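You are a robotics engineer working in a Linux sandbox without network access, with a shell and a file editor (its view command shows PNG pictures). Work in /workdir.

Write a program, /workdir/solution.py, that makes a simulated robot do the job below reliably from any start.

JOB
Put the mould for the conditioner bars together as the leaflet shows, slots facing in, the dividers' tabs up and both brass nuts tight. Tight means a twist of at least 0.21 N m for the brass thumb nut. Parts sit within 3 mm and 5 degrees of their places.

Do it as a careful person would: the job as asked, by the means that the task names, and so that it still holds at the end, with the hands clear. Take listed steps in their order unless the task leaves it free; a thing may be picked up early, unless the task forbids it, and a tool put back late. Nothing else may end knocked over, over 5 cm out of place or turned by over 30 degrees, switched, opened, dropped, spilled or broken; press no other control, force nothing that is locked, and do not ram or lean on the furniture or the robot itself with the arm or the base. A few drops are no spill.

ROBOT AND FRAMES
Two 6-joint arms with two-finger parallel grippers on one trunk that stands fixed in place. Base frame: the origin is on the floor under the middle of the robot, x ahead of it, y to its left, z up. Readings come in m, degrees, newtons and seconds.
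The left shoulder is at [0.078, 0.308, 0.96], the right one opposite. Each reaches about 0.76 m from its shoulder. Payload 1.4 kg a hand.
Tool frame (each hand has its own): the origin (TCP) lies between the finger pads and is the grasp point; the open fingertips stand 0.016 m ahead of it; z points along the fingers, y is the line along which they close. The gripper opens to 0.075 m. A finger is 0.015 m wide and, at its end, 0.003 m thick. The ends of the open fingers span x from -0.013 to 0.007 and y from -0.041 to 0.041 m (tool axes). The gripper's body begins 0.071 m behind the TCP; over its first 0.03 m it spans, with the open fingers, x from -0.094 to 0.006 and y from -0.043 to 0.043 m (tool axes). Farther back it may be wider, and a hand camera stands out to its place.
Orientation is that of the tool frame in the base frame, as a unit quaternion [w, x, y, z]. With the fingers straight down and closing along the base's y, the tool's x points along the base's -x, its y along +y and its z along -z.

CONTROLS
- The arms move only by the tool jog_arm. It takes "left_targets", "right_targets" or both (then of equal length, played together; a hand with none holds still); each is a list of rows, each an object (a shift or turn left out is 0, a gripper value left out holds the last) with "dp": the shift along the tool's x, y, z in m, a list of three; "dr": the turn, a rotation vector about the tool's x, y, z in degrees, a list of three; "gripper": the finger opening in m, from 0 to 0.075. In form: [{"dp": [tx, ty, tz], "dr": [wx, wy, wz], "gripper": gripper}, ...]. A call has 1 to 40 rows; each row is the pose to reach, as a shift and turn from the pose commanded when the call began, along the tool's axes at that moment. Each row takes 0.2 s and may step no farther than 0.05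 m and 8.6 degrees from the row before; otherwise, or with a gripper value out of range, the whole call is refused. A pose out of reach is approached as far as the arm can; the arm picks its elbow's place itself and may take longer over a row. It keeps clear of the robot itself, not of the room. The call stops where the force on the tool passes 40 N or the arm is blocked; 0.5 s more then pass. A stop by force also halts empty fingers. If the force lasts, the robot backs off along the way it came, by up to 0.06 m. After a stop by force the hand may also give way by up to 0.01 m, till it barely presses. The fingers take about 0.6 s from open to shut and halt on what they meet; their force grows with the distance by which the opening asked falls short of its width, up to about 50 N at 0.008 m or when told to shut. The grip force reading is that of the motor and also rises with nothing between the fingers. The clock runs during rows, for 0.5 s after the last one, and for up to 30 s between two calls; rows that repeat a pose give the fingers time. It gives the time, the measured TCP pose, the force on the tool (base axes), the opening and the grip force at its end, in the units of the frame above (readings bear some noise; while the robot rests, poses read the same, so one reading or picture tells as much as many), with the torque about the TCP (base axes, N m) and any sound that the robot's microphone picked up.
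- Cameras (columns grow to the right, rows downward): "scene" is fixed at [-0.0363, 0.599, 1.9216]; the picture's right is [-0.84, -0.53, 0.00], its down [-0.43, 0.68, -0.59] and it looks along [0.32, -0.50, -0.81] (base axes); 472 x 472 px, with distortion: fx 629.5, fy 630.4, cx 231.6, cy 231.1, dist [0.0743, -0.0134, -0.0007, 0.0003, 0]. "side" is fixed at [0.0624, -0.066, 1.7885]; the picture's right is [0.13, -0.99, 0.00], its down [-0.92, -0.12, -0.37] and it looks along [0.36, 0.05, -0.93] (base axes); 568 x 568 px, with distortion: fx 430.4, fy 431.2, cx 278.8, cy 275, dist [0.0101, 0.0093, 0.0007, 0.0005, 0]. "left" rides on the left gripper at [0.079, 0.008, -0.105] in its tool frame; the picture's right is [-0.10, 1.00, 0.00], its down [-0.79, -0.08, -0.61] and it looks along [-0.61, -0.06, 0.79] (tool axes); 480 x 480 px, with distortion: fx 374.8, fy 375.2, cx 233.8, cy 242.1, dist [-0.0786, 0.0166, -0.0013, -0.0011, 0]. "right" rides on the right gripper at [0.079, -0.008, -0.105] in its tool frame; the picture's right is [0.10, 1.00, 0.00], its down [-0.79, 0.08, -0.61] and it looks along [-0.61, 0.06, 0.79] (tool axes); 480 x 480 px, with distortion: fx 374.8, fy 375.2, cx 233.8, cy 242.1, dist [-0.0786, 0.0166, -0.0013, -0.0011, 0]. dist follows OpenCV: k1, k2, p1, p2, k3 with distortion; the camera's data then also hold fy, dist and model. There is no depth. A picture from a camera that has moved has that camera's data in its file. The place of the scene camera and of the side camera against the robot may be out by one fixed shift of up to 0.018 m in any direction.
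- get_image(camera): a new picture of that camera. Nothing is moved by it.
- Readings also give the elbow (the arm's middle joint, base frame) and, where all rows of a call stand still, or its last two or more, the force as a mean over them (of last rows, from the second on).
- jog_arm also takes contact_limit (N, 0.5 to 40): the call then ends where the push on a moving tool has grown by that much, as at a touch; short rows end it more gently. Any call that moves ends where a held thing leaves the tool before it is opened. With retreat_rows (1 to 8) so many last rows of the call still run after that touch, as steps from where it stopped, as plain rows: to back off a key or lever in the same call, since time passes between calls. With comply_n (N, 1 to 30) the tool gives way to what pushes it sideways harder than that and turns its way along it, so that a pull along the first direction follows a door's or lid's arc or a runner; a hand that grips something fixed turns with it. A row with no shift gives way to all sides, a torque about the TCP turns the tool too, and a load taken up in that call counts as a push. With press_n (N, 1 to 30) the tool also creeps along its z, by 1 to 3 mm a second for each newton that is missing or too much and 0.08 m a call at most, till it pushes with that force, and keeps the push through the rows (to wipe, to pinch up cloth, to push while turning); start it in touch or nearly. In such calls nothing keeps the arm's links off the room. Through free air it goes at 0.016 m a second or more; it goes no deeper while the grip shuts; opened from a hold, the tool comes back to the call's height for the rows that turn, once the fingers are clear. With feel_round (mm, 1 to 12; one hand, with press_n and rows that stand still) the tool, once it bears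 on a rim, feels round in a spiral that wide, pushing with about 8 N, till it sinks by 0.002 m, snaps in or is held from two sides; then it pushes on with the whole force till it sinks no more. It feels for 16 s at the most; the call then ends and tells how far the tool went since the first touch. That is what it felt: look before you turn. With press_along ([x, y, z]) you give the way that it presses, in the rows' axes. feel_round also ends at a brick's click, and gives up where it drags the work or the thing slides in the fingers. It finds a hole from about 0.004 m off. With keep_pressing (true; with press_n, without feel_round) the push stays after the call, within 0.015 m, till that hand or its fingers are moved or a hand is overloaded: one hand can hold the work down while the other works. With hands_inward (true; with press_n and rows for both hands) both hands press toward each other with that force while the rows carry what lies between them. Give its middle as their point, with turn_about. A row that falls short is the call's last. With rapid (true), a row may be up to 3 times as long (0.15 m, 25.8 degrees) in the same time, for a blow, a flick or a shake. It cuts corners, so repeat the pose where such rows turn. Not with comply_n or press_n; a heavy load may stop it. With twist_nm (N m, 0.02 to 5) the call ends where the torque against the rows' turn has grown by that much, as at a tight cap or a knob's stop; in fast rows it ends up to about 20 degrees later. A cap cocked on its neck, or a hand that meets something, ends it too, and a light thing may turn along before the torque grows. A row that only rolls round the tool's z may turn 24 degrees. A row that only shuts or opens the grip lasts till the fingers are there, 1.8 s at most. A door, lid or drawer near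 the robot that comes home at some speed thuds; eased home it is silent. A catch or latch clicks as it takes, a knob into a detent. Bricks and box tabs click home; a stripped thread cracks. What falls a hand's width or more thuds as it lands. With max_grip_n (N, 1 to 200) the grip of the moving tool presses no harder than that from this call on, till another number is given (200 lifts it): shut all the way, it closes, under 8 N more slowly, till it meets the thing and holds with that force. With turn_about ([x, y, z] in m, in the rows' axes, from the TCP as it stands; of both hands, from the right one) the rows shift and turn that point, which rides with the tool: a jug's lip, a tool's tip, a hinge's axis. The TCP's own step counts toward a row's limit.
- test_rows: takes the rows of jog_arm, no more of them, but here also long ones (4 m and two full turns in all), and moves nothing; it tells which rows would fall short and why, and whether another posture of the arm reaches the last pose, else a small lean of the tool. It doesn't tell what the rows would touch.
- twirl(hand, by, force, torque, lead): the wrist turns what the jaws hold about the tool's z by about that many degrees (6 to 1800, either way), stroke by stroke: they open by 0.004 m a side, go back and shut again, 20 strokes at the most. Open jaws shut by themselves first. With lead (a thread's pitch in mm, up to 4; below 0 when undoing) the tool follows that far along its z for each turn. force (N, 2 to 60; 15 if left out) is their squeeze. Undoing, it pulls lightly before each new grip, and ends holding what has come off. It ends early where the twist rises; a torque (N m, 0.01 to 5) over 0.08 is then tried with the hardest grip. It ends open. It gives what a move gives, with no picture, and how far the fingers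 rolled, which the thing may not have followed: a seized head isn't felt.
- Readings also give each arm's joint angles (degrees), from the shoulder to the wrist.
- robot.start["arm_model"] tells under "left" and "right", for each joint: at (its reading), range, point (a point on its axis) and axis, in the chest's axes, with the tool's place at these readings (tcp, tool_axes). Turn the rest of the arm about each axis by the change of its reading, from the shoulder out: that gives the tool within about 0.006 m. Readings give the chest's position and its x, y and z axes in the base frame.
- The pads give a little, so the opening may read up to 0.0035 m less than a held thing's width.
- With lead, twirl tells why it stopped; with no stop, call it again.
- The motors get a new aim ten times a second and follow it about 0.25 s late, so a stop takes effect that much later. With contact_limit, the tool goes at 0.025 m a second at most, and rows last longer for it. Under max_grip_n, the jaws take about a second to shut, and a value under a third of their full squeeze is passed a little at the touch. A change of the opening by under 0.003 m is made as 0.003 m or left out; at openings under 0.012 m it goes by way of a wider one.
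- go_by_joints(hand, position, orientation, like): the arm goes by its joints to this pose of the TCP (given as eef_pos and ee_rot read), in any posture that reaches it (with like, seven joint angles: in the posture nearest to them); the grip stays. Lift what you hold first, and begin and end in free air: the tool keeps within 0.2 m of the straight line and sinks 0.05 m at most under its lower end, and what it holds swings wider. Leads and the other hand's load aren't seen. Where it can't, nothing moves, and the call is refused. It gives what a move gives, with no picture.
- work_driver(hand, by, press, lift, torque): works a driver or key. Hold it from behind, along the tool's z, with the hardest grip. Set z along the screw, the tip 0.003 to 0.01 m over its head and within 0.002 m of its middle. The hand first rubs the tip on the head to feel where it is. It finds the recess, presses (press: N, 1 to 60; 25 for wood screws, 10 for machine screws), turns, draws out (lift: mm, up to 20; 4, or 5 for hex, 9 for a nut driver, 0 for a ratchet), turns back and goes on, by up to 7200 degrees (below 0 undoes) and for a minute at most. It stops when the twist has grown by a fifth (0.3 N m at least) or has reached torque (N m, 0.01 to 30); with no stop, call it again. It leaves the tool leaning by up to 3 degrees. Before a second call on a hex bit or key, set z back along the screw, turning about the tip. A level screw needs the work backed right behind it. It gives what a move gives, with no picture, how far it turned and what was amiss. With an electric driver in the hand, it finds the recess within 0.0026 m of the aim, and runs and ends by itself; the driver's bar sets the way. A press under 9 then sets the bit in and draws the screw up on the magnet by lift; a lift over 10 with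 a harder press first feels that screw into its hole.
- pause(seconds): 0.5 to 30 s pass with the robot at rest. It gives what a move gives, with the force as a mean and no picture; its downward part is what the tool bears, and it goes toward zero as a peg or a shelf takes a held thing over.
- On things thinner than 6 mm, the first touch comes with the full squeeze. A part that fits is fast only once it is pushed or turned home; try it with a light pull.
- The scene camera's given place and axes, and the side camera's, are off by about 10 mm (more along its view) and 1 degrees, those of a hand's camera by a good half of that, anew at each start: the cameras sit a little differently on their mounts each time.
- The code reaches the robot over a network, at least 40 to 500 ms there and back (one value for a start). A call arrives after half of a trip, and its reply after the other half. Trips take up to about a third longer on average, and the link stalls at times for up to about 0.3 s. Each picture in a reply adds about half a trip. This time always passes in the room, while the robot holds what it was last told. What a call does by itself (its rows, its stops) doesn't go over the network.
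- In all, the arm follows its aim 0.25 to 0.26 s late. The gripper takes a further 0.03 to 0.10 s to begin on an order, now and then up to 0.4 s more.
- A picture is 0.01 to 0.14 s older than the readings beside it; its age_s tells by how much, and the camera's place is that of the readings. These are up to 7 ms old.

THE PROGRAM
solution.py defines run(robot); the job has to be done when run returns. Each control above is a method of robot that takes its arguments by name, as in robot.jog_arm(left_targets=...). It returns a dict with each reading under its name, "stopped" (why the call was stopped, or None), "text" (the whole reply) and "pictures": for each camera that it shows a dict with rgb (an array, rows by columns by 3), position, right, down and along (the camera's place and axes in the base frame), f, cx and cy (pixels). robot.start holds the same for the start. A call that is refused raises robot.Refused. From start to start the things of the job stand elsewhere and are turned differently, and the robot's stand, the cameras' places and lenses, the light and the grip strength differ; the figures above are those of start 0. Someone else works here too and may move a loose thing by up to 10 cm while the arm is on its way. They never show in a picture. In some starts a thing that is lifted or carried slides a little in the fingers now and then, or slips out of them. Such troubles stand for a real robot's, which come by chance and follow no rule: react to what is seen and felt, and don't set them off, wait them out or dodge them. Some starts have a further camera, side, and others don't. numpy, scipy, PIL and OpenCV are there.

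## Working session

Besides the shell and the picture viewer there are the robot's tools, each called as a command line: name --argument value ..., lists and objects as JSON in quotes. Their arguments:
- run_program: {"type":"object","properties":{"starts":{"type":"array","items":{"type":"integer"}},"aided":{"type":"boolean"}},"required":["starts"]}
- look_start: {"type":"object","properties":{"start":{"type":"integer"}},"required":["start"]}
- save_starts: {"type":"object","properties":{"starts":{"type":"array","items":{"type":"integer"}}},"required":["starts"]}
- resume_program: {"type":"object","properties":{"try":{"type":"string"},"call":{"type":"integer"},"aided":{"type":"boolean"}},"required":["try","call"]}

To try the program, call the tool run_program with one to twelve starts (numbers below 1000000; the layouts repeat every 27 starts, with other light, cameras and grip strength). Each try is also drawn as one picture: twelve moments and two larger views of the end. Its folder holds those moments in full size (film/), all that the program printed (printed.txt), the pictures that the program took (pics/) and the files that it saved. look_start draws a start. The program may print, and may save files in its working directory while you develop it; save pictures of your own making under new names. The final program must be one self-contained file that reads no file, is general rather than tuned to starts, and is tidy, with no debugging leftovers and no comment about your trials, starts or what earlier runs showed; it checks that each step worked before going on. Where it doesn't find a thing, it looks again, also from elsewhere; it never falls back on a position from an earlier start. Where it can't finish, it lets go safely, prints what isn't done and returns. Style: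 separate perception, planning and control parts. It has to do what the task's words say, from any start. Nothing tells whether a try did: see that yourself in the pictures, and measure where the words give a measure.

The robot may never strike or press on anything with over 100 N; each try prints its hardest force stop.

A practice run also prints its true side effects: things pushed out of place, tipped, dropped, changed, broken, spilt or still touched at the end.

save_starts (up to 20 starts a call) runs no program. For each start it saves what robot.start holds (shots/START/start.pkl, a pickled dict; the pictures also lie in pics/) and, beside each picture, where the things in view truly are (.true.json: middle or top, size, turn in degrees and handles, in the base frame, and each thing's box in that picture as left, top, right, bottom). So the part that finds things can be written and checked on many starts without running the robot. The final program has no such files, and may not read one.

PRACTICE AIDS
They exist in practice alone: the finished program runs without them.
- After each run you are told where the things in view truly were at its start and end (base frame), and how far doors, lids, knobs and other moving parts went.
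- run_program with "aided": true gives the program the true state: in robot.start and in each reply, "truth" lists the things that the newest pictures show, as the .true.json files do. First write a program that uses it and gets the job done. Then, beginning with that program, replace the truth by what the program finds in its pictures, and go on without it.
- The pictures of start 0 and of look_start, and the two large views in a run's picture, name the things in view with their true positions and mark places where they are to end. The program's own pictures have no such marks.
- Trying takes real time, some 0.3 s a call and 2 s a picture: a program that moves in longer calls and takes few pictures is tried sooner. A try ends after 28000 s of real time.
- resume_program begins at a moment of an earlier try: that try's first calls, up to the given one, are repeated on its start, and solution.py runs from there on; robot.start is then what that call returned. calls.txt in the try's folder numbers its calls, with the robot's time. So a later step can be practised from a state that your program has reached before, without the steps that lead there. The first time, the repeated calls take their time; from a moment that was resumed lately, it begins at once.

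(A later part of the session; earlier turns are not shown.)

```bash
cd /workdir; cat src/h_arm.py src/i_cell.py
```

```text
# ======================================================================================
# Control: one soft arm
# ======================================================================================

FRICTION = np.array([0.42, 1.3, 0.85, 0.85, 0.85, 0.85]) * DEG
SAG = np.array([0.08, 0.1, 0.35, 0, 0, 0]) * DEG
# How far each joint may miss a small step; the shoulder and the elbow stick and slip.
COARSENESS = np.array([0.08, 0.4, 0.5, 0.12, 0.12, 0.12]) * DEG
STIFFNESS = np.array([80.0, 80, 80, 10, 10, 10])    # N m per radian
WEIGHTS = {SIDE: 1.4, WALL: 0.3, DIVIDER: 0.1, BAR: 0.6, NUT: 0.45}    # N
SHOULDER, ROLL = 1, 5


class Trouble(Exception):
    """A step can't go on as planned."""


class Lost(Trouble):
    """A part isn't where it was thought to be."""

    def __init__(self, body, how="isn't where it was"):
        super().__init__(f"the {body.shape.name} {how}")
        self.body = body


class Arm:
    """Moves an arm along joint paths. Each joint is led by the angle that its friction holds
    back, which is learnt from where the moves end.

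    Joint angles given to its methods are true ones, as the estimate has them.
    """

    def __init__(self, robot, hand, estimate):
        self.robot, self.hand, self.estimate = robot, hand, estimate
        self.state = estimate.arms[hand]
        self.kinematics, self.nominal = self.state.kinematics, self.state.nominal
        self.lead = np.stack([-SAG, FRICTION], 1)
        self.lead_doubt = np.array([np.diag([f, 0.3 * f]) ** 2 for f in FRICTION])
        self.grip = WIDE_OPEN
        self.load, self.grasp = None, None      # the part that it carries, and how it took it
        self.read(robot.start)
        self.command, self.anchored = self.reading.copy(), False

    # ---- readings

    def read(self, reply):
        """Takes in a reply; the tool's place is read more finely than the joints."""
        joints = np.delete(reply[f"{self.hand}_joint angles"], 2) * DEG
        tool, axes, points = self.nominal.chain(joints)
        lever = np.cross(axes, tool[:3, 3] - points)
        miss = np.array(reply[f"{self.hand}_eef_pos"]) - tool[:3, 3]
        self.reading = joints + lever @ np.linalg.solve(lever.T @ lever + 0.01 * np.eye(3), miss)
        self.estimate.note_joints(self.hand, self.reading)
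        self.state.opening = reply[f"{self.hand}_grip_width"]
        self.reply = reply

    @property
    def joints(self):
        state = self.state
        return state.joints + self.estimate.joint_errors(self.hand, state.joints, state.lag, state.noise)

    @property
    def tool(self):
        return self.estimate.tool(self.hand)

    def picture(self):
        shot = self.robot.get_image(camera=self.hand)["pictures"][self.hand]
        return self.estimate.add_picture(self.hand, shot)

    # ---- commands

    def rows(self, commands):
        """jog_arm's rows that lead from the standing command through joint commands."""
        relative = inverse(self.nominal.tool(self.command)) @ self.nominal.tool(commands)
        return [{"dp": frame[:3, 3].tolist(), "dr": (rotvec(frame) / DEG).tolist(),
                 "gripper": float(self.grip)} for frame in relative]

    def call(self, control, **arguments):
        try:
            self.read(getattr(self.robot, control)(**arguments))
        except self.robot.Refused as refusal:
            raise Trouble(f"a move was refused: {refusal}") from refusal

    def send(self, commands, **options):
        """Plays joint commands, one to a row; steps too long for a row are divided."""
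        steps, last = [], self.command
        for command in np.clip(commands, JOINT_LOW - 8 * DEG * (np.arange(6) == 2), JOINT_HIGH):
            twist = twist_between(*self.nominal.tool(np.array([last, command])))
            count = int(max(length(twist[:3]) / 0.045, length(twist[3:]) / (8.4 * DEG))) + 1
            steps += list(np.linspace(last, command, count + 1)[1:])
            last = command
        for start in range(0, len(steps), 40):
            part = np.array(steps[start:start + 40])
            self.call("jog_arm", **{f"{self.hand}_targets": self.rows(part)}, **options)
            self.command = part[-1]
            stopped = self.reply["stopped"] or "out of reach" in self.reply["text"]
            if stopped:
                self.lose_command()
                self.call("pause", seconds=1.0)
            if self.load and self.state.opening < 0.4 * self.grasp.width:
                raise Lost(self.load, "slipped out of the fingers")
            if stopped:
                raise Trouble(f"the {self.hand} arm was stopped")

    def lose_command(self):
        """After a stop, the standing command is only known to lie near the readings."""
        self.command, self.anchored = self.reading.copy(), False

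    def anchor(self):
        """Makes the standing command known exactly; the hand must be in free air."""
        if self.anchored:
            return
        command = np.clip(self.reading + self.offset(self.reading), JOINT_LOW, JOINT_HIGH)
        tool = self.nominal.tool(command)
        self.call("go_by_joints", hand=self.hand, position=tool[:3, 3].tolist(),
                  orientation=np.roll(Rotation.from_matrix(tool[:3, :3]).as_quat(), 1).tolist(),
                  like=np.insert(command / DEG, 2, 0).tolist())
        self.command, self.anchored = command, True

    def offset(self, readings, force=0 * Z):
        """What a command must add to hold the arm and its load, and to push with a force."""
        tool, axes, points = self.nominal.chain(readings)
        torques = np.cross(axes, tool[..., None, :3, 3] - points) @ force
        if self.load:
            centre = carry(tool @ self.load.frame, self.load.shape.centre[None])
            torques += np.cross(axes, centre - points)[..., 2] * WEIGHTS[self.load.shape]
        return self.lead[:, 0] + torques / STIFFNESS

    def as_read(self, path):
        """The readings at which the arm truly has these joint angles."""
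        state = self.state
        steps = np.diff(np.vstack([self.joints, path]), axis=0)
        out, lag = [], state.lag
        for joints, step in zip(path, steps):
            lag = np.clip(lag - step / PLAY, -1, 1)
            reading = joints - self.estimate.values[state.offsets]
            out.append(joints - self.estimate.joint_errors(self.hand, reading, lag, state.noise))
        return np.array(out)

    def paced(self, goals, pace):
        """Readings along a path, at most pace metres apart, and closer at a long path's ends."""
        goals = np.vstack([self.state.joints, goals])
        tools = self.nominal.tool(goals)
        turn = length(rotvec(tools[1:, :3, :3] @ np.swapaxes(tools[:-1, :3, :3], 1, 2)))
        steps = np.maximum(length(np.diff(tools[:, :3, 3], axis=0)), 0.3 * turn)
        travelled = np.r_[0, np.cumsum(steps + 1e-9)]
        count = int(travelled[-1] / pace) + 1
        marks = np.arange(count + 1.0)
        if count > 3:
            marks = np.sort(np.r_[marks, 0.4, count - 0.4])
        return np.array([np.interp(marks / count * travelled[-1], travelled, column)
                         for column in goals.T]).T

    def follow(self, path, pace=0.035, free=True, wait=2, extra=0.0, force=0 * Z, ease=True,
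               grip=None, **options):
        """Moves along a joint path, pushing with a force, and then eases the joints' drive.

        A move that may end in a touch isn't free, and teaches nothing about friction.
        extra adds to the lead of the joints that move. With grip, the fingers move first.
        """
        goals = self.paced(self.as_read(path), pace)
        drives = [np.zeros(6)]
        for step in np.diff(goals, axis=0):
            drives.append(np.clip(drives[-1] + step / (0.04 * DEG), -1, 1))
        commands = list(goals + self.offset(goals, force) + (self.lead[:, 1] + extra) * drives)[1:]
        for waypoint in goals[2:-2]:
            self.estimate.note_joints(self.hand, waypoint)
        self.grip = self.grip if grip is None else grip
        self.send(np.array([self.command] * (grip is not None) + commands + commands[-1:] * wait
                           + [goals[-1] + self.offset(goals[-1])] * ease), **options)
        if free and self.anchored:
            self.learn(commands[-1], drives[-1], (self.reading - goals[0]) * drives[-1] > 0.15 * DEG)

    def relax(self):
        """Takes the strain out of the joints, where they are."""
        self.follow(self.joints[None], free=False, wait=0, ease=False)

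    def learn(self, command, drive, moved):
        """Updates each moved joint's lead from how far it stayed behind its command."""
        misses = command - self.reading - self.offset(self.reading) - drive * self.lead[:, 1]
        for j in np.flatnonzero(moved & (abs(drive) == 1)):
            row = np.array([1, drive[j]])
            doubt = self.lead_doubt[j] + np.diag([0.04, 0.02]) ** 2 * DEG ** 2
            gain = doubt @ row / (row @ doubt @ row + (0.25 * FRICTION[j]) ** 2)
            self.lead[j] += gain * np.clip(misses[j], -2 * FRICTION[j], 2 * FRICTION[j])
            self.lead_doubt[j] = doubt - np.outer(gain, row @ doubt)

    def glide(self, tool, pace=0.012, **options):
        """Moves the tool along a straight line."""
        path = self.kinematics.solve(straight(self.tool, tool))
        if (self.kinematics.room(path) < min(self.kinematics.room(self.joints), 0) - 3 * DEG).any():
            raise Trouble("a place is out of reach")
        self.follow(path, pace, **options)

    def lift(self, height, **options):
        """Raises the tool by a height, or as far as it will go."""
        paths = [raised(self.kinematics, self.tool, share * height) for share in (1, 0.7, 0.4, 0)]
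        self.follow(next(path for path in paths if path is not None), 0.018, free=False, **options)

    def back_off(self, distance=APPROACH, **options):
        """Draws the tool back along its own axis, or else upward."""
        tool = backed_off(self.tool, distance)
        if self.kinematics.room(self.kinematics.solve(tool)) > -2 * DEG:
            self.glide(tool, free=False, **options)
        else:
            self.lift(distance, **options)

    def twist(self):
        """The torque, beyond the wrist's friction, with which the hand turns clockwise."""
        strain = STIFFNESS[ROLL] * self.kinematics.sign * (self.command - self.reading)[ROLL]
        felt = self.reply[f"{self.hand}_moment"][2]
        return (strain + felt) / 2 - 0.8 * STIFFNESS[ROLL] * self.lead[ROLL, 1]

    def correction(self, joints, miss, point, weights):
        """The change of the fewest and finest joints that takes back a weighted miss.

        miss is the twist about a point that is wanted at these joint angles.
        """
        _, axes, points = self.kinematics.chain(joints)
        design = weights @ np.vstack([np.cross(axes, point - points).T, axes.T])
        best, best_cost = np.zeros(6), length(weights @ miss) ** 2
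        for moving in list(itertools.product((False, True), repeat=6))[1:]:
            columns = design * moving
            change = np.linalg.solve(columns.T @ columns + np.eye(6) / (4 * DEG) ** 2,
                                     columns.T @ weights @ miss)
            cost = (length(weights @ miss - design @ change) ** 2 + ((columns * COARSENESS) ** 2).sum()
                    + (change ** 2).sum() / (4 * DEG) ** 2)
            if cost < best_cost:
                best, best_cost = change, cost
        return best

    def settle(self, aim, weights, tries=6):
        """Nudges the joints until a weighted miss is under 1; gives its last size.

        aim gives the joint angles, the twist wanted there and the point that it is about.
        """
        extra = np.zeros(6)
        for attempt in range(tries + 1):
            joints, miss, point = aim()
            change = self.correction(joints, miss, point, weights)
            if length(weights @ miss) < 1 or attempt == tries or not change.any():
                return length(weights @ miss)
            before = self.reading
            self.follow((self.joints + change)[None], wait=1, extra=extra)
            short = abs(change) - (self.reading - before) * np.sign(change)
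            extra = np.where(short > 0.5 * abs(change), extra + np.minimum(short, 0.4 * FRICTION), 0)

    def settle_at(self, tool, weights, tries=4):
        return self.settle(lambda: (self.joints, twist_between(self.tool, tool), self.tool[:3, 3]),
                           weights, tries)

    def set_grip(self, opening, **options):
        """Moves only the fingers."""
        self.grip = opening
        self.send(self.command[None], **options)
# ======================================================================================
# Control: moving about the table and looking at it
# ======================================================================================

# How far things may have moved unseen: on the table, in the fingers, the base, and parts on it.
NUDGE = spread((1.5, 1.5, 0.3), (0.3, 0.3, 1))
SLIDE = spread((3, 0.3, 3), (0.6, 3.5, 0.6))
CREEP = spread((0.8, 0.8, 0.02), (0.01, 0.01, 0.3))
RATTLE = spread((0.3, 0.15, 0.02), (0.3, 0.02, 0.05))


def about_fingers(frame, covariance):
    """A held part's covariance, from that of a twist about the grasp point."""
    lever = lever_matrix(frame[:3, 3])
    return lever @ covariance @ lever.T


class Cell:
    """The robot at its table: what it knows, and how it moves and looks about."""

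    def __init__(self, robot):
        self.estimate = Estimate()
        self.arms = {hand: Arm(robot, hand, self.estimate) for hand in HANDS}
        self.finder = Finder(self.estimate)
        self.base = None
        self.backdrop = np.full(MAP.shape[1], 0.6)
        self.table = np.zeros(MAP.shape, bool)
        self.last_seen = {}     # for each shape that has gone missing, where that was

    # ---- what is where

    def bodies(self, shape):
        return [body for body in self.estimate.bodies if body.shape is shape]

    def seated(self, shape):
        return [body for body in self.bodies(shape) if body.seat is not None]

    def loose(self, shape):
        return [body for body in self.bodies(shape) if body.seat is None]

    def missing(self, shape):
        return len(SEATS[shape]) - len(self.bodies(shape))

    def free_seats(self, shape):
        return np.array([seat for seat in SEATS[shape] if all(
            length(body.seat[:3, 3] - seat[:3, 3]) > 1 * MM for body in self.seated(shape))])

    def placed(self, *without, hand=None):
        """The shapes with their poses: those on the table but some, and a hand with its load."""
        return [(shape, self.estimate.where(body)) for body in self.estimate.bodies
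                for shape in [body.shape] * (body not in without) + [HOLDER] * body.in_holder
                if body.parent not in HANDS or body.parent == hand
                ] + (self.estimate.hand_shapes(hand) if hand else [])

    def obstacles(self, *without, hand=None):
        return Obstacles(self.finder.boards, self.backdrop, self.placed(*without, hand=hand))

    def centre(self, body):
        return carry(self.estimate.where(body), body.shape.centre[None])[0]

    def lose(self, body):
        """Notes that a part has to be looked for."""
        self.last_seen[body.shape] = self.centre(body)
        for arm in self.arms.values():
            if arm.load is body:
                arm.load = None
        if body is not self.base and body in self.estimate.bodies:
            self.estimate.forget(body)

    # ---- moving

    def outline(self, arm, grip=None):
        """Points all over a hand and what it holds, in the tool frame."""
        points = hand_points(arm.state.eye, max(grip or 0, arm.state.opening), coarse=True)
        if arm.load is None:
            return points
        return np.vstack([points, carry(arm.load.frame, thin_out(arm.load.shape.points, 8 * MM))])

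    def travel(self, arm, joints, grip=None):
        """Takes a hand to a posture, clear of everything."""
        if not arm.anchored:
            self.come_clear(arm)
        path = plan_way(arm.kinematics, self.obstacles(hand=other(arm.hand)), self.outline(arm, grip),
                        arm.joints, joints)
        if path is None:
            raise Trouble("there is no clear way")
        arm.follow(path, grip=grip)

    def come_clear(self, arm):
        """Brings a hand into free air, from wherever a trouble has left it."""
        if arm.load is None and arm.grip == 0:
            arm.set_grip(min(arm.state.opening + 0.012, WIDE_OPEN))
        obstacles, points = self.obstacles(), self.outline(arm)
        heights = np.arange(0, 0.1, 0.02)
        gaps = obstacles.clearance(shifted(arm.tool, np.outer(heights, Z)), points)
        if gaps[0] < 20 * MM:
            arm.lift(heights[gaps.clip(max=20 * MM).argmax()])
        arm.anchor()

    def park(self, arm):
        goal = polar_posture(arm.kinematics, *PARKING)
        if abs(arm.joints - goal).max() > 20 * DEG:
            self.travel(arm, goal)

    def use(self, hand):
        """Gives an arm, with the other one out of its way."""
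        self.park(self.arms[other(hand)])
        return self.arms[hand]

    # ---- looking

    def sight(self, picture, body, doubt=None):
        """Fits a part that may have moved by a covariance, or failing that by more, to a picture.

        Tells whether the picture shows it.
        """
        saved = self.estimate.snapshot()
        for scale, least in ((1, 0), (25, 0.6))[:1 if doubt is None else 2]:
            if doubt is not None:
                self.estimate.loosen(body, scale * doubt)
            fit = self.estimate.fit(picture, body, attempts=3 if scale == 1 else 6)
            if convincing(fit) and fit.edges > least:
                self.estimate.accept(picture, body, fit)
                return True
            self.estimate.restore(saved)
        return False

    def sight_load(self, picture, body):
        """Fits a held part to a picture. It counts as having slid only where that fits better."""
        saved, options = self.estimate.snapshot(), []
        for scale, toll in ((0.02, 0), (1, 0.03), (12, 0.07)):
            doubt = about_fingers(body.frame, scale * SLIDE)
            self.estimate.loosen(body, doubt)
            fit = self.estimate.fit(picture, body, attempts=3, restarts=8 * (body.shape in (WALL, DIVIDER)))
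            self.estimate.restore(saved)
            if convincing(fit) and (scale <= 1 or fit.edges > 0.55):
                options.append((merit(fit) - toll, doubt, fit))
                if scale == 1 and fit.edges > 0.75:
                    break
        if options:
            _, doubt, fit = max(options, key=lambda option: option[0])
            self.estimate.loosen(body, doubt)
            self.estimate.accept(picture, body, fit)
        return bool(options)

    def sight_mould(self, picture):
        """Fits the base and the larger parts on it to a picture; tells whether any of them shows."""
        seen = self.sight(picture, self.base, CREEP)
        self.estimate.loosen(self.base, CREEP * (not seen))
        for part in self.seated(SIDE) + self.seated(BAR):
            self.estimate.loosen(part, RATTLE)
            seen |= self.sight(picture, part)
        return seen

    def look_round(self, point, count):
        """Yields pictures of a point from directions far apart, taken with an empty hand."""
        hand = min(HANDS, key=lambda hand: length(point - self.arms[hand].kinematics.origin)
                   + (self.arms[hand].load is not None))
        arm = self.use(hand)
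        joints, tools, sights = view_postures(arm.kinematics, arm.state.eye, point, (0.22, 0.29, 0.38))
        points = self.outline(arm, WIDE_OPEN)
        fine = ((self.obstacles().clearance(tools, points) >= 24 * MM)
                & (carry(tools, points)[..., 2].min(1) > PARTS_TOP + 15 * MM) & (tools[:, 2, 2] < -0.5))
        costs = np.where(fine, 12 * length((tools @ arm.state.eye)[:, :3, 3] - point), np.inf)
        costs += RANDOM.uniform(0, 0.3, len(costs))
        for _ in range(count * fine.any()):
            best = (costs + 0.6 * length(joints - arm.joints)).argmin()
            self.travel(arm, joints[best], grip=None if arm.load else WIDE_OPEN)
            yield arm.picture()
            costs += 5 * np.exp(-(length(sights - sights[best]) / 0.4) ** 2)

    def sweep(self, jitter=0.0):
        """Pictures of the whole table, taken with each empty hand from high postures."""
        pictures = []
        for hand in HANDS:
            arm = self.use(hand)
            if arm.load is None:
                self.come_clear(arm)
                self.park(arm)
                for index, posture in enumerate(SURVEY):
                    posture = posture + jitter * RANDOM.uniform(-1, 0, 5) * (12, 0.03, 0, 0, 20)
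                    arm.follow(swept(arm.joints, polar_posture(arm.kinematics, *posture)),
                               grip=None if index else WIDE_OPEN)
                    pictures.append(arm.picture())
                    if index in (0, 1, 4, 8):
                        self.check_fingers(pictures[-1])
        return pictures

    def check_fingers(self, picture):
        """Finds a camera's true mount from how it shows the open fingers."""
        fit = self.estimate.fit_fingers(picture)
        if fit and fit.edges > 0.7:
            self.estimate.accept(picture, None, fit)

    def survey(self):
        """Finds the base, the boards and the parts; looks again for those that are missing."""
        for _ in range(2):
            pictures = self.sweep(jitter=self.estimate.taken > 0)
            if self.base is None:
                self.base = self.finder.find_base(pictures)
                if self.base is None:
                    raise Trouble("the base wasn't found")
                self.finder.map_boards(pictures)
            self.take_stock(pictures)
            if not any(map(self.missing, SEATS)):
                break

    def take_stock(self, pictures):
        """Enters the missing parts that pictures show."""
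        for shape in SEATS:
            self.finder.find(shape, pictures, self.missing(shape))
        self.backdrop = np.maximum(self.backdrop, backdrop_line(self.finder.boards, self.placed()))
        if not self.table.any():
            self.table = table_top(self.finder.boards, self.backdrop, self.estimate.where(self.base))

    def search(self, shape):
        """Looks for a missing part where it was last seen or, without such a place, everywhere."""
        if shape in self.last_seen:
            self.take_stock(list(self.look_round(np.r_[self.last_seen.pop(shape)[:2], BOARD_Z], 4)))
        if self.missing(shape):
            self.take_stock(self.sweep(jitter=1))

    def find_base(self):
        """Finds the base again if it has moved."""
        if BASE not in self.last_seen:
            return
        pictures = list(self.look_round(self.centre(self.base), 3))
        if not (len(self.finder.refine(self.base, pictures)) > 1
                or self.finder.find_again(self.base, pictures)
                or self.finder.find_again(self.base, self.sweep(jitter=1))):
            raise Trouble("the base wasn't found")
        del self.last_seen[BASE]
```

```bash
cd /workdir; ls; ls tries 2>/dev/null | tail -15; cat ev.sh lg.sh; cat t55.py; cat exp/harness.py | head -120
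```

```text
__pycache__
bench.py
build.py
ck.py
dev.py
ed.py
ev.sh
exp
geo.py
lg.sh
lib.py
mock.py
mockall.sh
pics
runs
shots
solution.py
src
start0
sv.py
t1.py
t10.py
t11.py
t12.py
t13.py
t14.py
t15.py
t16.py
t17.py
t18.py
t19.py
t2.py
t20.py
t21.py
t22.py
t23.py
t24.py
t25.py
t26.py
t27.py
t3.py
t30.py
t31.py
t32.py
t4.py
t40.py
t41.py
t42.py
t43.py
t44.py
t45.py
t46.py
t47.py
t48.py
t49.py
t5.py
t50.py
t51.py
t52.py
t53.py
t53b.py
t54.py
t55.py
t6.py
t7.py
t8.py
t9.py
tip2.py
tip2d.py
tip3.py
top.py
v
#!/bin/bash
# events of a run: ev.sh 019_start0
grep -E "^\[[0-9]+\] (DRAG|PICK|PUT_DOWN|HAND_OVER|PRINT|TIGHTEN|SITED|PUSH_HOME|DESCENDED|SEARCH|SURVEY|PUSH )|REPLY|Traceback" runs/$1/log.txt | sed -E 's/ +/ /g; s/\. / /g; s/\.\]/]/g; s/\[ /[/g' | sed -E "s/(REPLY jog_arm) time_s.*(stopped|out of reach)/\1 \2/" | cut -c1-${2:-150}
#!/bin/bash
# lg.sh run from to [width]
awk -v a=$2 -v b=$3 '{n=substr($1,2,length($1)-2)+0; if(n>=a&&n<=b)print}' runs/$1/log.txt | grep -v CHECKPOINT | sed -E 's/ +/ /g; s/\. / /g; s/\.\]/]/g; s/\[ /[/g; s/ \]/]/g; s/-0 /0 /g; s/ d \[[^]]*\] miss \[[^]]*\]//' | cut -c1-${4:-170}
from t30 import *
job=job_from('runs/028_start34/ck517.pkl',[0]);c=job.cell
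b=c.loose(NUT)[0];why(job,b);F=c.estimate.where(b);print(F.round(3))
r=job.route(NUT,b);r.add_regrasps(c.table)
for obs in(None,c.obstacles(b)):
  H=taking_holds(job.estimate.arms,obs,NUT,F,r.grasps);ok=np.flatnonzero(np.isfinite(H.costs.min(0)));print(ok,H.costs.min(0)[ok],r.remaining[ok],np.isfinite(r.resting.costs[:,ok]).sum(0))
print(arm_str(job.estimate,'left'),c.backdrop[MAP.index(F[None,:3,3])[1]])
import pickle,time as _time,io as _io,os as _os,functools as _ft,traceback as _tb
np.set_printoptions(precision=2,suppress=True,linewidth=200)
_LOG=[None];_ROBOT=[None]
def log(*a):
    print('[%d]'%_ROBOT[0].n,*a,file=_LOG[0],flush=True)
class Logged:
    def __init__(s,r,n=0): s.r=r;s.start=r.start;s.Refused=r.Refused;s.n=n;s.t=_time.time();s.spent=0;s.truth=r.start.get('truth');s.time=0
    def __getattr__(s,name):
        def f(**k):
            t=_time.time();o=getattr(s.r,name)(**k);s.spent+=_time.time()-t;s.n+=1;s.time=o.get('time_s',s.time)
            if o.get('truth'): s.truth=o['truth']
            if name!='get_image':
                extra=[l for l in o['text'].split('\n') if not l.startswith(('time_s','left','right','chest'))]
                if o.get('stopped') or 'out of reach' in o['text'] or name in('twirl','work_driver'): log('   REPLY',name,k if name!='jog_arm' else '',' | '.join(l for l in o['text'].split('\n') if not l.startswith(('chest','left_el','right_el',{'left':'right','right':'left'}[k.get('hand') or ('left' if 'left_targets' in k else 'right')]))))
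                elif extra[1:] or extra and 'stops so far' not in extra[0]: log('   REPLY',name,extra)
            return o
        return f
class _P(pickle.Pickler):
    def __init__(s,f):
        super().__init__(f);s.ids={id(v):k for k,v in globals().items() if isinstance(v,Shape) or (isinstance(v,type) and v.__module__==Shape.__module__)}
        s.ids.update({id(g):'g%s %d'%(s.ids[id(sh)],i) for sh,gs in GRASPS.items() for i,g in enumerate(gs)})
    def persistent_id(s,o):
        if isinstance(o,Logged): return 'robot'
        return s.ids.get(id(o))
class _U(pickle.Unpickler):
    def persistent_load(s,k):
        if k=='robot': return _ROBOT[0]
        if k[0]=='g' and ' ' in k: return GRASPS[globals()[k[1:].split()[0]]][int(k.split()[1])]
        return globals()[k]
def checkpoint(state,what=''):
    with open('ck%d.pkl'%_ROBOT[0].n,'wb') as f:_P(f).dump(state)
    log('CHECKPOINT',what)
def restore_checkpoint(path):
    _ROBOT[0].n=int(path.split('ck')[-1].split('.')[0]);return _U(open(path,'rb')).load()
_NAMES={'mould base':BASE,'slotted side':SIDE,'end wall':WALL,'pink divider':DIVIDER,'clamp bar':BAR,'brass thumb nut':NUT}
def truth_error(E,b):
    T=_ROBOT[0].truth
    if not T: return ''
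    T=T['things'] if isinstance(T,dict) else T
    F=E.where(b);c=carry(F,b.shape.centre[None])[0];ts=[t for t in T if _NAMES.get(t['name']) is b.shape]
    if not ts: return ''
    t=min(ts,key=lambda t:length(c-t['centre']))
    return 'est-true %s yaw %.1f tilt %.0f/%d'%(((c-t['centre'])/MM).round(1),wrap(heading(F)-(t['yaw']+(90 if b.shape in(WALL,DIVIDER,BAR) else 0))*DEG,np.pi)/DEG,np.arccos(F[2,2].clip(-1,1))/DEG,t['tilt'])
def tw(t): return '%s %s'%((t[:3]/MM).round(1),(t[3:]/DEG).round(1))
def fs(f): return 'None' if f is None else 'n%3d e%.2f col%.2f con%.2f s%.1f'%(f.count,f.edges,f.colour,f.contrast,f.surprise)
def after(cls,name):
    def deco(g):
        old=getattr(cls,name)
        def new(*a,**k):
            return g(old,*a,**k)
        setattr(cls,name,new)
    return deco
def overlay(E,pic,scale=2):
    im=(255*(pic.rgb[...,::-1]/255)**.75).astype('u1');im=cv2.resize(im,None,fx=scale,fy=scale,interpolation=cv2.INTER_CUBIC);placed=E.scenery(pic)
    for i,(s,f) in enumerate(placed):
        if length(f[:3,3])>.4: continue
        for u in trace(pic,s,f,placed[:i]+placed[i+1:],most=500).pixels: cv2.circle(im,tuple(np.rint(((u+.5)*scale-.5)*16).astype(int)),11,(0,255,0),-1,cv2.LINE_AA,4)
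    return im
_PENDING=[]
def flush_overlay():
    while _PENDING:
        E,pic,n=_PENDING.pop();_os.makedirs('ov',exist_ok=True)
        with open('ov/%03d.pkl'%n,'wb') as f:_P(f).dump((dict(f=pic.focal[0],fy=pic.focal[1],cx=pic.centre[0],cy=pic.centre[1],dist=pic.distortion,rgb=pic.rgb.astype('u1')),[(s.name,FINGERS.index(s) if s in FINGERS else 0,f) for s,f in E.scenery(pic)]))
@after(Arm,'picture')
def _(old,arm):
    flush_overlay();p=old(arm);_PENDING.append((arm.estimate,p,_ROBOT[0].n));return p
@after(Arm,'send')
def _(old,arm,*a,**k):
    flush_overlay();return old(arm,*a,**k)
@after(Arm,'follow')
def _(old,arm,path,*a,**k):
    q0=arm.joints;r=old(arm,path,*a,**k);h=arm.hand
    log('   follow',h[0],'d',((path[-1]-q0)/DEG).round(2),'miss',((arm.joints-path[-1])/DEG).round(2),tw(twist_between(arm.kinematics.tool(path[-1]),arm.tool)),'F',arm.reply[h+'_contact_force'],'w',arm.state.opening);return r
_RAW=[]
@after(Arm,'learn')
def _(old,arm,command,drive,moved):
    _RAW.append((arm.hand,command,drive,moved,arm.reading,arm.load and (arm.load.shape.name,arm.load.frame),arm.lead.copy(),_ROBOT[0].n));old(arm,command,drive,moved)
@after(Arm,'set_grip')
def _(old,arm,o,**k):
    t=arm.tool;old(arm,o,**k);log('  grip',o,'->',arm.state.opening,arm.reply[arm.hand+'_grip_force'],'moved',tw(twist_between(t,arm.tool)))
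@after(Arm,'settle')
def _(old,arm,aim,w,*a,**k):
    m=aim()[1];r=old(arm,aim,w,*a,**k);log('  settle',tw(m),'->',tw(aim()[1]),'%.1f'%r);return r
@after(Cell,'sight')
def _(old,cell,pic,b,*a,**k):
    E=cell.estimate;f0=E.relative(pic,b)[0];fits=[];fit=E.fit
    E.fit=lambda *a,**k:(fits.append(fit(*a,**k)),fits[-1])[1]
    try:r=old(cell,pic,b,*a,**k)
    finally: del E.fit
    log('  sight',b.shape.name,r,' | '.join(map(fs,fits)),'shift',tw(both(E.camera(pic))@twist_between(f0,E.relative(pic,b)[0])),truth_error(E,b));return r
@after(Cell,'sight_load')
def _(old,cell,pic,b):
    E=cell.estimate;f0=E.relative(pic,b)[0];fits=[];fit=E.fit;g0=b.frame
    E.fit=lambda *a,**k:(fits.append(fit(*a,**k)),fits[-1])[1]
    try:r=old(cell,pic,b)
    finally: del E.fit
    log('  sight',b.shape.name,r,' | '.join(map(fs,fits)),'shift',tw(both(E.camera(pic))@twist_between(f0,E.relative(pic,b)[0])),truth_error(E,b));return r
def hs(h): return '%s c%s tilt %.0f lean %.0f open %.0f at %s'%(h.hand,(h.grasp.contact/MM).round(),np.arccos(-h.tool[2,2])/DEG,h.lean/DEG,h.opening/MM,(h.frame[:3,3]/MM).round())
def stock(cell):
    for b in cell.estimate.bodies:
        F=cell.estimate.where(b)
        if b.shape is not HOLDER: log('  STOCK',b.shape.name,(cell.centre(b)/MM).round(),'yaw %.0f tilt %.0f'%(heading(F)/DEG,np.arccos(F[2,2].clip(-1,1))/DEG),'seated' if b.seat is not None else '',truth_error(cell.estimate,b))
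def traced(cls,name,say=lambda *a,**k:'',done=None):
    @after(cls,name)
    def _(old,*a,**k):
        log(name.upper(),'t=%.0f'%_ROBOT[0].time,say(*a,**k))
        try: r=old(*a,**k)
        except Trouble as t:
            if not hasattr(t,'told'): t.told=1;log('TROUBLE in',name,t)
            raise
        if done: done(r,*a,**k)
        return r
def _ck(job,*a): checkpoint(job,'');return ''
traced(Job,'take',_ck);traced(Job,'leave',_ck);traced(Job,'site_base',_ck,lambda r,job:(log('SITED',(place_of(job.cell.base.frame)/(MM,MM,DEG)).round()),checkpoint(job)))
traced(Cell,'survey',done=lambda r,c:stock(c));traced(Cell,'search',lambda c,s:s.name,lambda r,c,s:stock(c));traced(Cell,'come_clear',lambda c,a:a.hand);traced(Cell,'look_round',lambda c,p,n:(p/MM).round())
traced(Handling,'pick',lambda s,b,h:b.shape.name+' '+hs(h));traced(Handling,'put_down',lambda s,a,h,**k:hs(h));traced(Handling,'hand_over',lambda s,a,g,t:hs(g)+' -> '+hs(t))
traced(Handling,'drag',lambda s,h,stud,d:'%s stud %d by %s from %s'%(hs(h),stud,(d/MM).round(),(place_of(s.cell.base.frame)/(MM,MM,DEG)).round()),lambda r,s,*a:log('DRAGGED',(place_of(s.cell.base.frame)/(MM,MM,DEG)).round()))
traced(Insertion,'push_home',lambda s,*a:s.body.shape.name+' '+hs(s.hold)+' seat %s'%(s.seat[:2,3]/MM).round());traced(Insertion,'descend',done=lambda r,s,*a,**k:log('DESCENDED',r,tw(s.miss())))
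traced(Insertion,'let_go');traced(Handling,'push',lambda s,b,h,t:b.shape.name+' '+hs(h)+' by %s'%((t[-1]-t[0])[:3,3]/MM).round())
traced(Screwing,'tighten',lambda s:(_ck(_JOB[0]),s.arm.hand,len(s.sweep(s.arm.hand,s.tool))*4,round(np.arccos(-s.tool[2,2])/DEG)),lambda r,s:log('TIGHTENED z %.1f'%(s.height/MM)))
```

```bash
cd /workdir; grep -h "REPLY" runs/02[3-8]*/log.txt | grep -i -E "body|other arm|robot's|itself" | sed -E 's/ +/ /g' | cut -c1-700 | awk '{print}' | head -8; echo; grep -l -i "robot's body" runs/*/log.txt; ls runs/028_start47 | head -30; head -c 1500 runs/028_start47/calls.txt
```

```text
[377] REPLY jog_arm time_s: 802.4 | right_eef_pos: [0.3049, 0.1622, 0.8639] | right_ee_rot: [0.403, -0.073, 0.911, 0.053] | right_contact_force: [-1.2, 0.0, 1.4] | right_moment: [-0.07, 0.05, 0.02] | right_grip_width: 0.0499 | right_grip_force: 0.0 | right_joint angles: [70.8, 40.9, 0.0, 83.2, 25.9, 129.4, 50.6] | right hand out of reach, approached as far as the arm can: row 27 (row 27: the arm would meet the robot's body; short by 0.009 m and 0.0 degrees) | right joints allow a turn about the tool's z of: [60.0, -170.0]
[381] REPLY jog_arm time_s: 813.0 | right_eef_pos: [0.3135, 0.1642, 0.8453] | right_ee_rot: [0.346, -0.071, 0.934, 0.054] | right_contact_force: [-0.1, 0.3, 1.3] | right_moment: [-0.06, 0.02, 0.05] | right_grip_width: 0.0499 | right_grip_force: 0.2 | right_joint angles: [67.8, 45.0, 0.0, 77.4, 30.9, 122.3, 51.3] | right hand out of reach, approached as far as the arm can: row 20 (row 20: the arm would meet the robot's body; short by 0.018 m and 0.0 degrees) | right joints allow a turn about the tool's z of: [60.0, -170.0]
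[385] REPLY jog_arm time_s: 823.6 | right_eef_pos: [0.3107, 0.1628, 0.8446] | right_ee_rot: [0.346, -0.07, 0.934, 0.048] | right_contact_force: [0.7, -0.1, 0.1] | right_moment: [-0.07, 0.05, 0.02] | right_grip_width: 0.0499 | right_grip_force: 0.0 | right_joint angles: [68.2, 45.1, 0.0, 77.4, 31.6, 122.9, 51.9] | right hand out of reach, approached as far as the arm can: row 18 (row 18: the arm would meet the robot's body; short by 0.016 m and 0.0 degrees) | right joints allow a turn about the tool's z of: [60.0, -170.0]
[389] REPLY jog_arm time_s: 833.6 | right_eef_pos: [0.3056, 0.1593, 0.863] | right_ee_rot: [0.403, -0.071, 0.911, 0.053] | right_contact_force: [-0.1, 0.9, 0.9] | right_moment: [-0.06, 0.07, 0.03] | right_grip_width: 0.0499 | right_grip_force: 0.1 | right_joint angles: [70.6, 40.4, 0.0, 84.2, 25.3, 129.4, 50.7] | right hand out of reach, approached as far as the arm can: row 17 (row 17: the arm would meet the robot's body; short by 0.004 m and 0.0 degrees) | right joints allow a turn about the tool's z of: [60.0, -170.0]
[393] REPLY jog_arm time_s: 845.0 | right_eef_pos: [0.3055, 0.1623, 0.8636] | right_ee_rot: [0.393, 0.042, 0.909, 0.129] | right_contact_force: [0.0, 0.3, 1.2] | right_moment: [-0.05, 0.03, 0.03] | right_grip_width: 0.041 | right_grip_force: 0.1 | right_joint angles: [69.8, 36.9, 0.0, 91.7, 17.6, 127.7, 63.3] | right hand out of reach, approached as far as the arm can: row 21 (row 21: the arm would meet the robot's body; short by 0.037 m and 0.0 degrees) | right joints allow a turn about the tool's z of: [50.0, 0.0]
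[397] REPLY jog_arm time_s: 855.5 | right_eef_pos: [0.3117, 0.1587, 0.8438] | right_ee_rot: [0.335, 0.036, 0.934, 0.123] | right_contact_force: [0.9, 0.4, 1.3] | right_moment: [-0.08, 0.07, 0.05] | right_grip_width: 0.041 | right_grip_force: 0.1 | right_joint angles: [66.6, 39.6, 0.0, 88.8, 21.1, 119.9, 62.6] | right hand out of reach, approached as far as the arm can: row 19 (row 19: the arm would meet the robot's body; short by 0.015 m and 0.0 degrees) | right joints allow a turn about the tool's z of: [50.0, 0.0]
[401] REPLY jog_arm time_s: 866.0 | right_eef_pos: [0.3096, 0.1626, 0.8646] | right_ee_rot: [0.402, -0.073, 0.911, 0.05] | right_contact_force: [0.7, 0.9, 1.2] | right_moment: [-0.01, 0.1, 0.02] | right_grip_width: 0.051 | right_grip_force: 0.1 | right_joint angles: [70.3, 41.4, 0.0, 82.1, 26.5, 129.2, 50.2] | right hand out of reach, approached as far as the arm can: row 18 (row 18: the arm would meet the robot's body; short by 0.01 m and 0.0 degrees) | right joints allow a turn about the tool's z of: [60.0, -170.0]
[405] REPLY jog_arm time_s: 877.1 | right_eef_pos: [0.3147, 0.1644, 0.8439] | right_ee_rot: [0.348, -0.07, 0.934, 0.05] | right_contact_force: [-0.1, -1.1, 0.4] | right_moment: [-0.05, 0.02, 0.04] | right_grip_width: 0.051 | right_grip_force: 0.2 | right_joint angles: [67.9, 45.5, 0.0, 76.9, 31.2, 122.7, 51.4] | right hand out of reach, approached as far as the arm can: row 21 (row 21: the arm would meet the robot's body; short by 0.02 m and 0.0 degrees) | right joints allow a turn about the tool's z of: [60.0, -170.0]

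runs/028_start47/log.txt
calls.txt
ck109.pkl
ck119.pkl
ck132.pkl
ck139.pkl
ck164.pkl
ck171.pkl
ck183.pkl
ck191.pkl
ck203.pkl
ck209.pkl
ck220.pkl
ck227.pkl
ck237.pkl
ck245.pkl
ck256.pkl
ck263.pkl
ck279.pkl
ck289.pkl
ck303.pkl
ck311.pkl
ck326.pkl
ck375.pkl
ck380.pkl
ck384.pkl
ck388.pkl
ck392.pkl
ck396.pkl
ck400.pkl
ck404.pkl
1 0.8 s go_by_joints
2 4.3 s jog_arm
3 6.3 s jog_arm
4 6.3 s get_image
5 8.9 s jog_arm
6 8.9 s get_image
7 13.6 s jog_arm
8 13.7 s get_image
9 17.8 s jog_arm
10 17.9 s get_image
11 22.7 s jog_arm
12 22.8 s get_image
13 27.3 s jog_arm
14 27.3 s get_image
15 31.7 s jog_arm
16 31.8 s get_image
17 34.8 s jog_arm
18 34.9 s get_image
19 38.4 s jog_arm
20 38.4 s get_image
21 40.9 s jog_arm
22 41.0 s get_image
23 43.4 s jog_arm
24 43.5 s get_image
25 46.6 s jog_arm
26 46.6 s get_image
27 49.7 s jog_arm
28 50.6 s go_by_joints
29 53.1 s jog_arm
30 53.2 s get_image
31 55.7 s jog_arm
32 55.8 s get_image
33 60.5 s jog_arm
34 60.5 s get_image
35 64.6 s jog_arm
36 64.7 s get_image
37 69.5 s jog_arm
38 69.6 s get_image
39 74.1 s jog_arm
40 74.2 s get_image
41 78.4 s jog_arm
42 78.5 s get_image
43 81.5 s jog_arm
44 81.6 s get_image
45 85.1 s jog_arm
46 85.2 s get_image
47 87.6 s jog_arm
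48 87.7 s get_image
49 90.2 s jog_arm
50 90.3 s get_image
51 93.3 s jog_arm
52 93.4 s get_image
53 126.4 s jog_arm
54 131.7 s jog_arm
55 131.8 s get_image
56 134.4 s jog_arm
57 135.6 s jog_arm
58 136.4 s jog_arm
59 137.3 s jog_arm
60 138.6 s jog_arm
61 140.4 s jog_arm
62 140.5 s get_image
63 146.5 s jog_arm
64 146.6 s get_image
65 148.5 s jog_arm
66 148.5 s get_image
67 150.2 s jog_arm
68 151.4 s jog_arm
69 152.6 s jog_arm
70 152.7 s get_image
71 154.3 s jog_arm
72 155.9 s jog_arm
73 157.3 s jog_arm
74 158.8 s jog_arm
75 160.3 s jog_arm
76 161.7 s jog_arm
77 163.0 s jog_arm
78 163.8 s jog_arm
79 166.6 s jog_ar
```

```bash
cd /workdir; sed -n 120,200p exp/harness.py; cat t30.py; cat src/f_paths.py | sed -n 90,181p
```

```text
traced(Screwing,'tighten',lambda s:(_ck(_JOB[0]),s.arm.hand,len(s.sweep(s.arm.hand,s.tool))*4,round(np.arccos(-s.tool[2,2])/DEG)),lambda r,s:log('TIGHTENED z %.1f'%(s.height/MM)))
_JOB=[None]
@after(Job,'run')
def _(old,job): _JOB[0]=job;old(job);stock(job.cell);checkpoint(job,'end')
@after(Arm,'twist')
def _(old,arm):
    r=old(arm);log('  TWIST %.3f lag %.2f fr %.2f'%(r,arm.kinematics.sign*(arm.command-arm.reading)[5]/DEG,arm.lead[5,1]/DEG),arm.reply[arm.hand+'_moment'],'grip',arm.reply[arm.hand+'_grip_force'],arm.state.opening,'t=%.0f'%_ROBOT[0].time);return r
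class Enough(BaseException): pass
CAP=dict(time=2600,troubles=9,shape=None)
@after(Job,'fit_parts')
def _(old,job,shape):
    _JOB[0]=job;job.tries=getattr(job,'tries',Counter());job.tries[shape]+=1
    if shape is CAP['shape'] or sum(job.tries.values())-len(job.tries)>CAP['troubles']: raise Enough
    return old(job,shape)
@after(Job,'carrier')
def _(old,job):
    if _ROBOT[0].time>CAP['time']: raise Enough
    return old(job)
_print=print
def print(*a,file=None,**k):
    if file: _print(*a,file=file,**k)
    else:
        log('PRINT',*a)
        if not str(a[0]).startswith('Trying'): _print(*a)
def harness(main):
    def run(robot):
        _LOG[0]=open('log.txt','w');_ROBOT[0]=Logged(robot)
        try: main(_ROBOT[0])
        except Enough: print('CAPPED');stock(_JOB[0].cell);checkpoint(_JOB[0],'end')
        except Exception: log(_tb.format_exc());print(_tb.format_exc()[-400:])
        finally: flush_overlay();pickle.dump(_RAW,open('raw.pkl','wb'));r=_ROBOT[0];import resource;print('MB',resource.getrusage(0).ru_maxrss>>10,'calls',r.n,'sim %.0f real %.0f robot %.0f'%(r.time,_time.time()-r.t,r.spent))
    return run
def resumed(path,site=False):
    def main(robot):
        job=restore_checkpoint(path);Cell.survey=lambda c:None
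        if not hasattr(job,'site'): job.site,job.pulls=(None if site else job.cell.base.frame),0
        job.run()
    return main
from mock import *;from mock import _LOG
_LOG[0]=open('/dev/null','w')
def why(job,b):
    c=job.cell;F=c.estimate.where(b);obs=c.obstacles(b);arms=c.estimate.arms
    H=taking_holds(arms,None,b.shape,F,GRASPS[b.shape]);out=[]
    for p,s in zip(*np.nonzero(np.isfinite(H.costs))):
        h=H.hold(p,s);st=arms[h.hand]
        Q=[np.vstack([carry(f,np.vstack([sh.skin,sh.corners])) for sh,f in hand_pieces(st.eye,h.opening)[i:j]]) for i,j in((0,2),(2,3),(3,4),(4,5))]
        cl=[obs.clearance(h.tool[None],q,3)[0]/MM for q in Q]
        out.append((min(cl),hs(h),(h.grasp.tool[:3,3]/MM).round(),np.round(cl,1),st.kinematics.room(st.kinematics.solve(h.tool))/DEG))
    print(b.shape.name,c.centre(b),len(out))
    for o in sorted(out,key=lambda o:-o[0])[:4]:print('   ',*o[1:])
if __name__=='__main__':
  for s,sh,test in(('3',NUT,lambda p:p[0]>.7),('17',NUT,lambda p:p[0]>.68)):
    job=job_from(s,[0]);print('start',s,[arm_str(job.estimate,h) for h in HANDS][sh is WALL])
    for b in list(job.estimate.bodies):
        if sh is NUT and b.shape in(SIDE,BAR):job.estimate.forget(b)
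    for b in job.cell.bodies(sh):
        if test(job.cell.centre(b)):
            why(job,b)
            r=job.route(NUT,b);r.add_regrasps(job.cell.table);H=taking_holds(job.estimate.arms,job.cell.obstacles(b),NUT,job.estimate.where(b),r.grasps)
            ok=np.flatnonzero(np.isfinite(H.costs.min(0)));print(ok,H.costs.min(0)[ok],r.remaining[ok],np.isfinite(r.resting.costs[:,ok]).sum(0))
    return np.array([twisted(start, twist * k / count) for k in range(1, count + 1)])


def swept(start, end, step=2.5 * DEG):
    """Joint angles along a straight line in joint space, without the first."""
    return np.linspace(start, end, int(abs(end - start).max() / step) + 2)[1:]


def raised(kinematics, tool, height):
    """Joint angles on the way up by a height, drawn in toward the shoulder where need be."""
    inward = unit((kinematics.origin - tool[:3, 3]) * (1, 1, 0))
    path = [kinematics.solve(tool)]
    for lift in np.linspace(0, height, int(height / 0.01) + 1)[1:]:
        options = kinematics.solve(shifted(tool, lift * Z + np.outer(np.linspace(0, 0.1, 51), inward)))
        fine = kinematics.room(options) > min(kinematics.room(path[0]), 4 * DEG) - 1e-3
        if not fine.any():
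            return None
        path.append(options[fine.argmax()])


def plan_path(kinematics, obstacles, points, start, goal):
    """The lowest way up, across and down between two postures that keeps the points clear.

    A long way passes over the height of the loose parts, too, since they may have been moved.
    Gives the clearance on the way across, and the path.
    """
    tools = kinematics.tool(np.array([start, goal]))
    distance = length(tools[1, :2, 3] - tools[0, :2, 3])
    wanted = 14 * MM if distance > 0.03 else min(14 * MM, *obstacles.clearance(tools, points))
    ends = []
    for tool in tools:
        lifts = [raised(kinematics, tool, height) for height in (0, 0.02, 0.04, 0.07, 0.1, 0.13, 0.17)]
        ends.append([lift for lift in lifts if lift is not None])
    best, best_clearance = None, -np.inf
    for up, down in sorted(itertools.product(*ends), key=lambda pair: len(pair[0]) + len(pair[1])):
        across = swept(up[-1], down[-1])
        tools = kinematics.tool(across)
        clearance = obstacles.clearance(tools, points).min()
        if distance > 0.1:
            clearance = min(clearance, max(carry(tools, points)[..., 2].min() - PARTS_TOP, 5 * MM))
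        if clearance > best_clearance:
            best, best_clearance = np.vstack([up[1:], across, down[::-1][1:]]), clearance
        if clearance > wanted - 0.1 * MM:
            break
    return best_clearance, best


def plan_way(kinematics, obstacles, points, start, goal):
    """A clear path between two postures, if need be by way of a high one; None without one."""
    clearance, path = plan_path(kinematics, obstacles, points, start, goal)
    if clearance > 3 * MM:
        return path
    slew, roll = (start + goal)[[0, 5]] / 2 / DEG
    for radius, height, tilt in ((0.42, 0.98, 20), (0.34, 0.97, 0), (0.5, 1.02, 45)):
        via = polar_posture(kinematics, slew, radius, height, tilt, roll)
        legs = [plan_path(kinematics, obstacles, points, *ends) for ends in ((start, via), (via, goal))]
        if min(legs[0][0], legs[1][0]) > clearance:
            clearance, path = min(legs[0][0], legs[1][0]), np.vstack([legs[0][1], legs[1][1]])
    return path if clearance > 0 else None


def view_postures(kinematics, eye, target, distances, elevations=(88, 72, 56, 42)):
    """Postures whose camera has a point in the open part of its picture.

    Gives the joint angles, the tool poses and the directions of sight.
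    """
    tilt = turns(0, 17 * DEG)
    distance, elevation, azimuth, roll = np.array(list(itertools.product(
        distances, elevations, range(0, 360, 30), range(0, 360, 20)))).T
    sight = turns(2, azimuth * DEG) @ turns(1, (90 + elevation) * DEG)
    cameras = pose(target - distance[:, None] * sight[..., 2], sight @ turns(2, roll * DEG) @ tilt.T)
    tools = cameras @ inverse(eye)
    joints = kinematics.solve(tools)
    fine = kinematics.room(joints) > 5 * DEG
    return joints[fine], tools[fine], sight[fine, :, 2]


def polar_posture(kinematics, slew, radius, height, tilt, roll):
    """Joint angles that put the tool at a place around its shoulder; angles in degrees."""
    bearing = turns(2, kinematics.sign * slew * DEG)
    rotation = (bearing @ turns(1, -tilt * DEG) @ np.diag([-1.0, 1, -1])
                @ turns(2, kinematics.sign * roll * DEG))
    return kinematics.solve(pose(kinematics.origin * (1, 1, 0) + bearing @ X * radius + height * Z,
                                 rotation))


PARKING = (-40, 0.30, 0.96, 0, -30)
SURVEY = [(-24, 0.31, 0.95, 0, 0), (-22, 0.44, 0.94, 8, 0), (-24, 0.57, 0.94, 30, -95),
          (16, 0.57, 0.94, 26, -80), (4, 0.46, 0.94, 10, 10), (-2, 0.57, 0.94, 28, 90),
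          (42, 0.58, 0.94, 30, 95), (52, 0.44, 0.93, 3, 70), (36, 0.45, 0.94, 10, 0),
          (44, 0.33, 0.95, 0, 10), (26, 0.30, 0.92, 12, -20), (5, 0.30, 0.95, 0, 0)]
```

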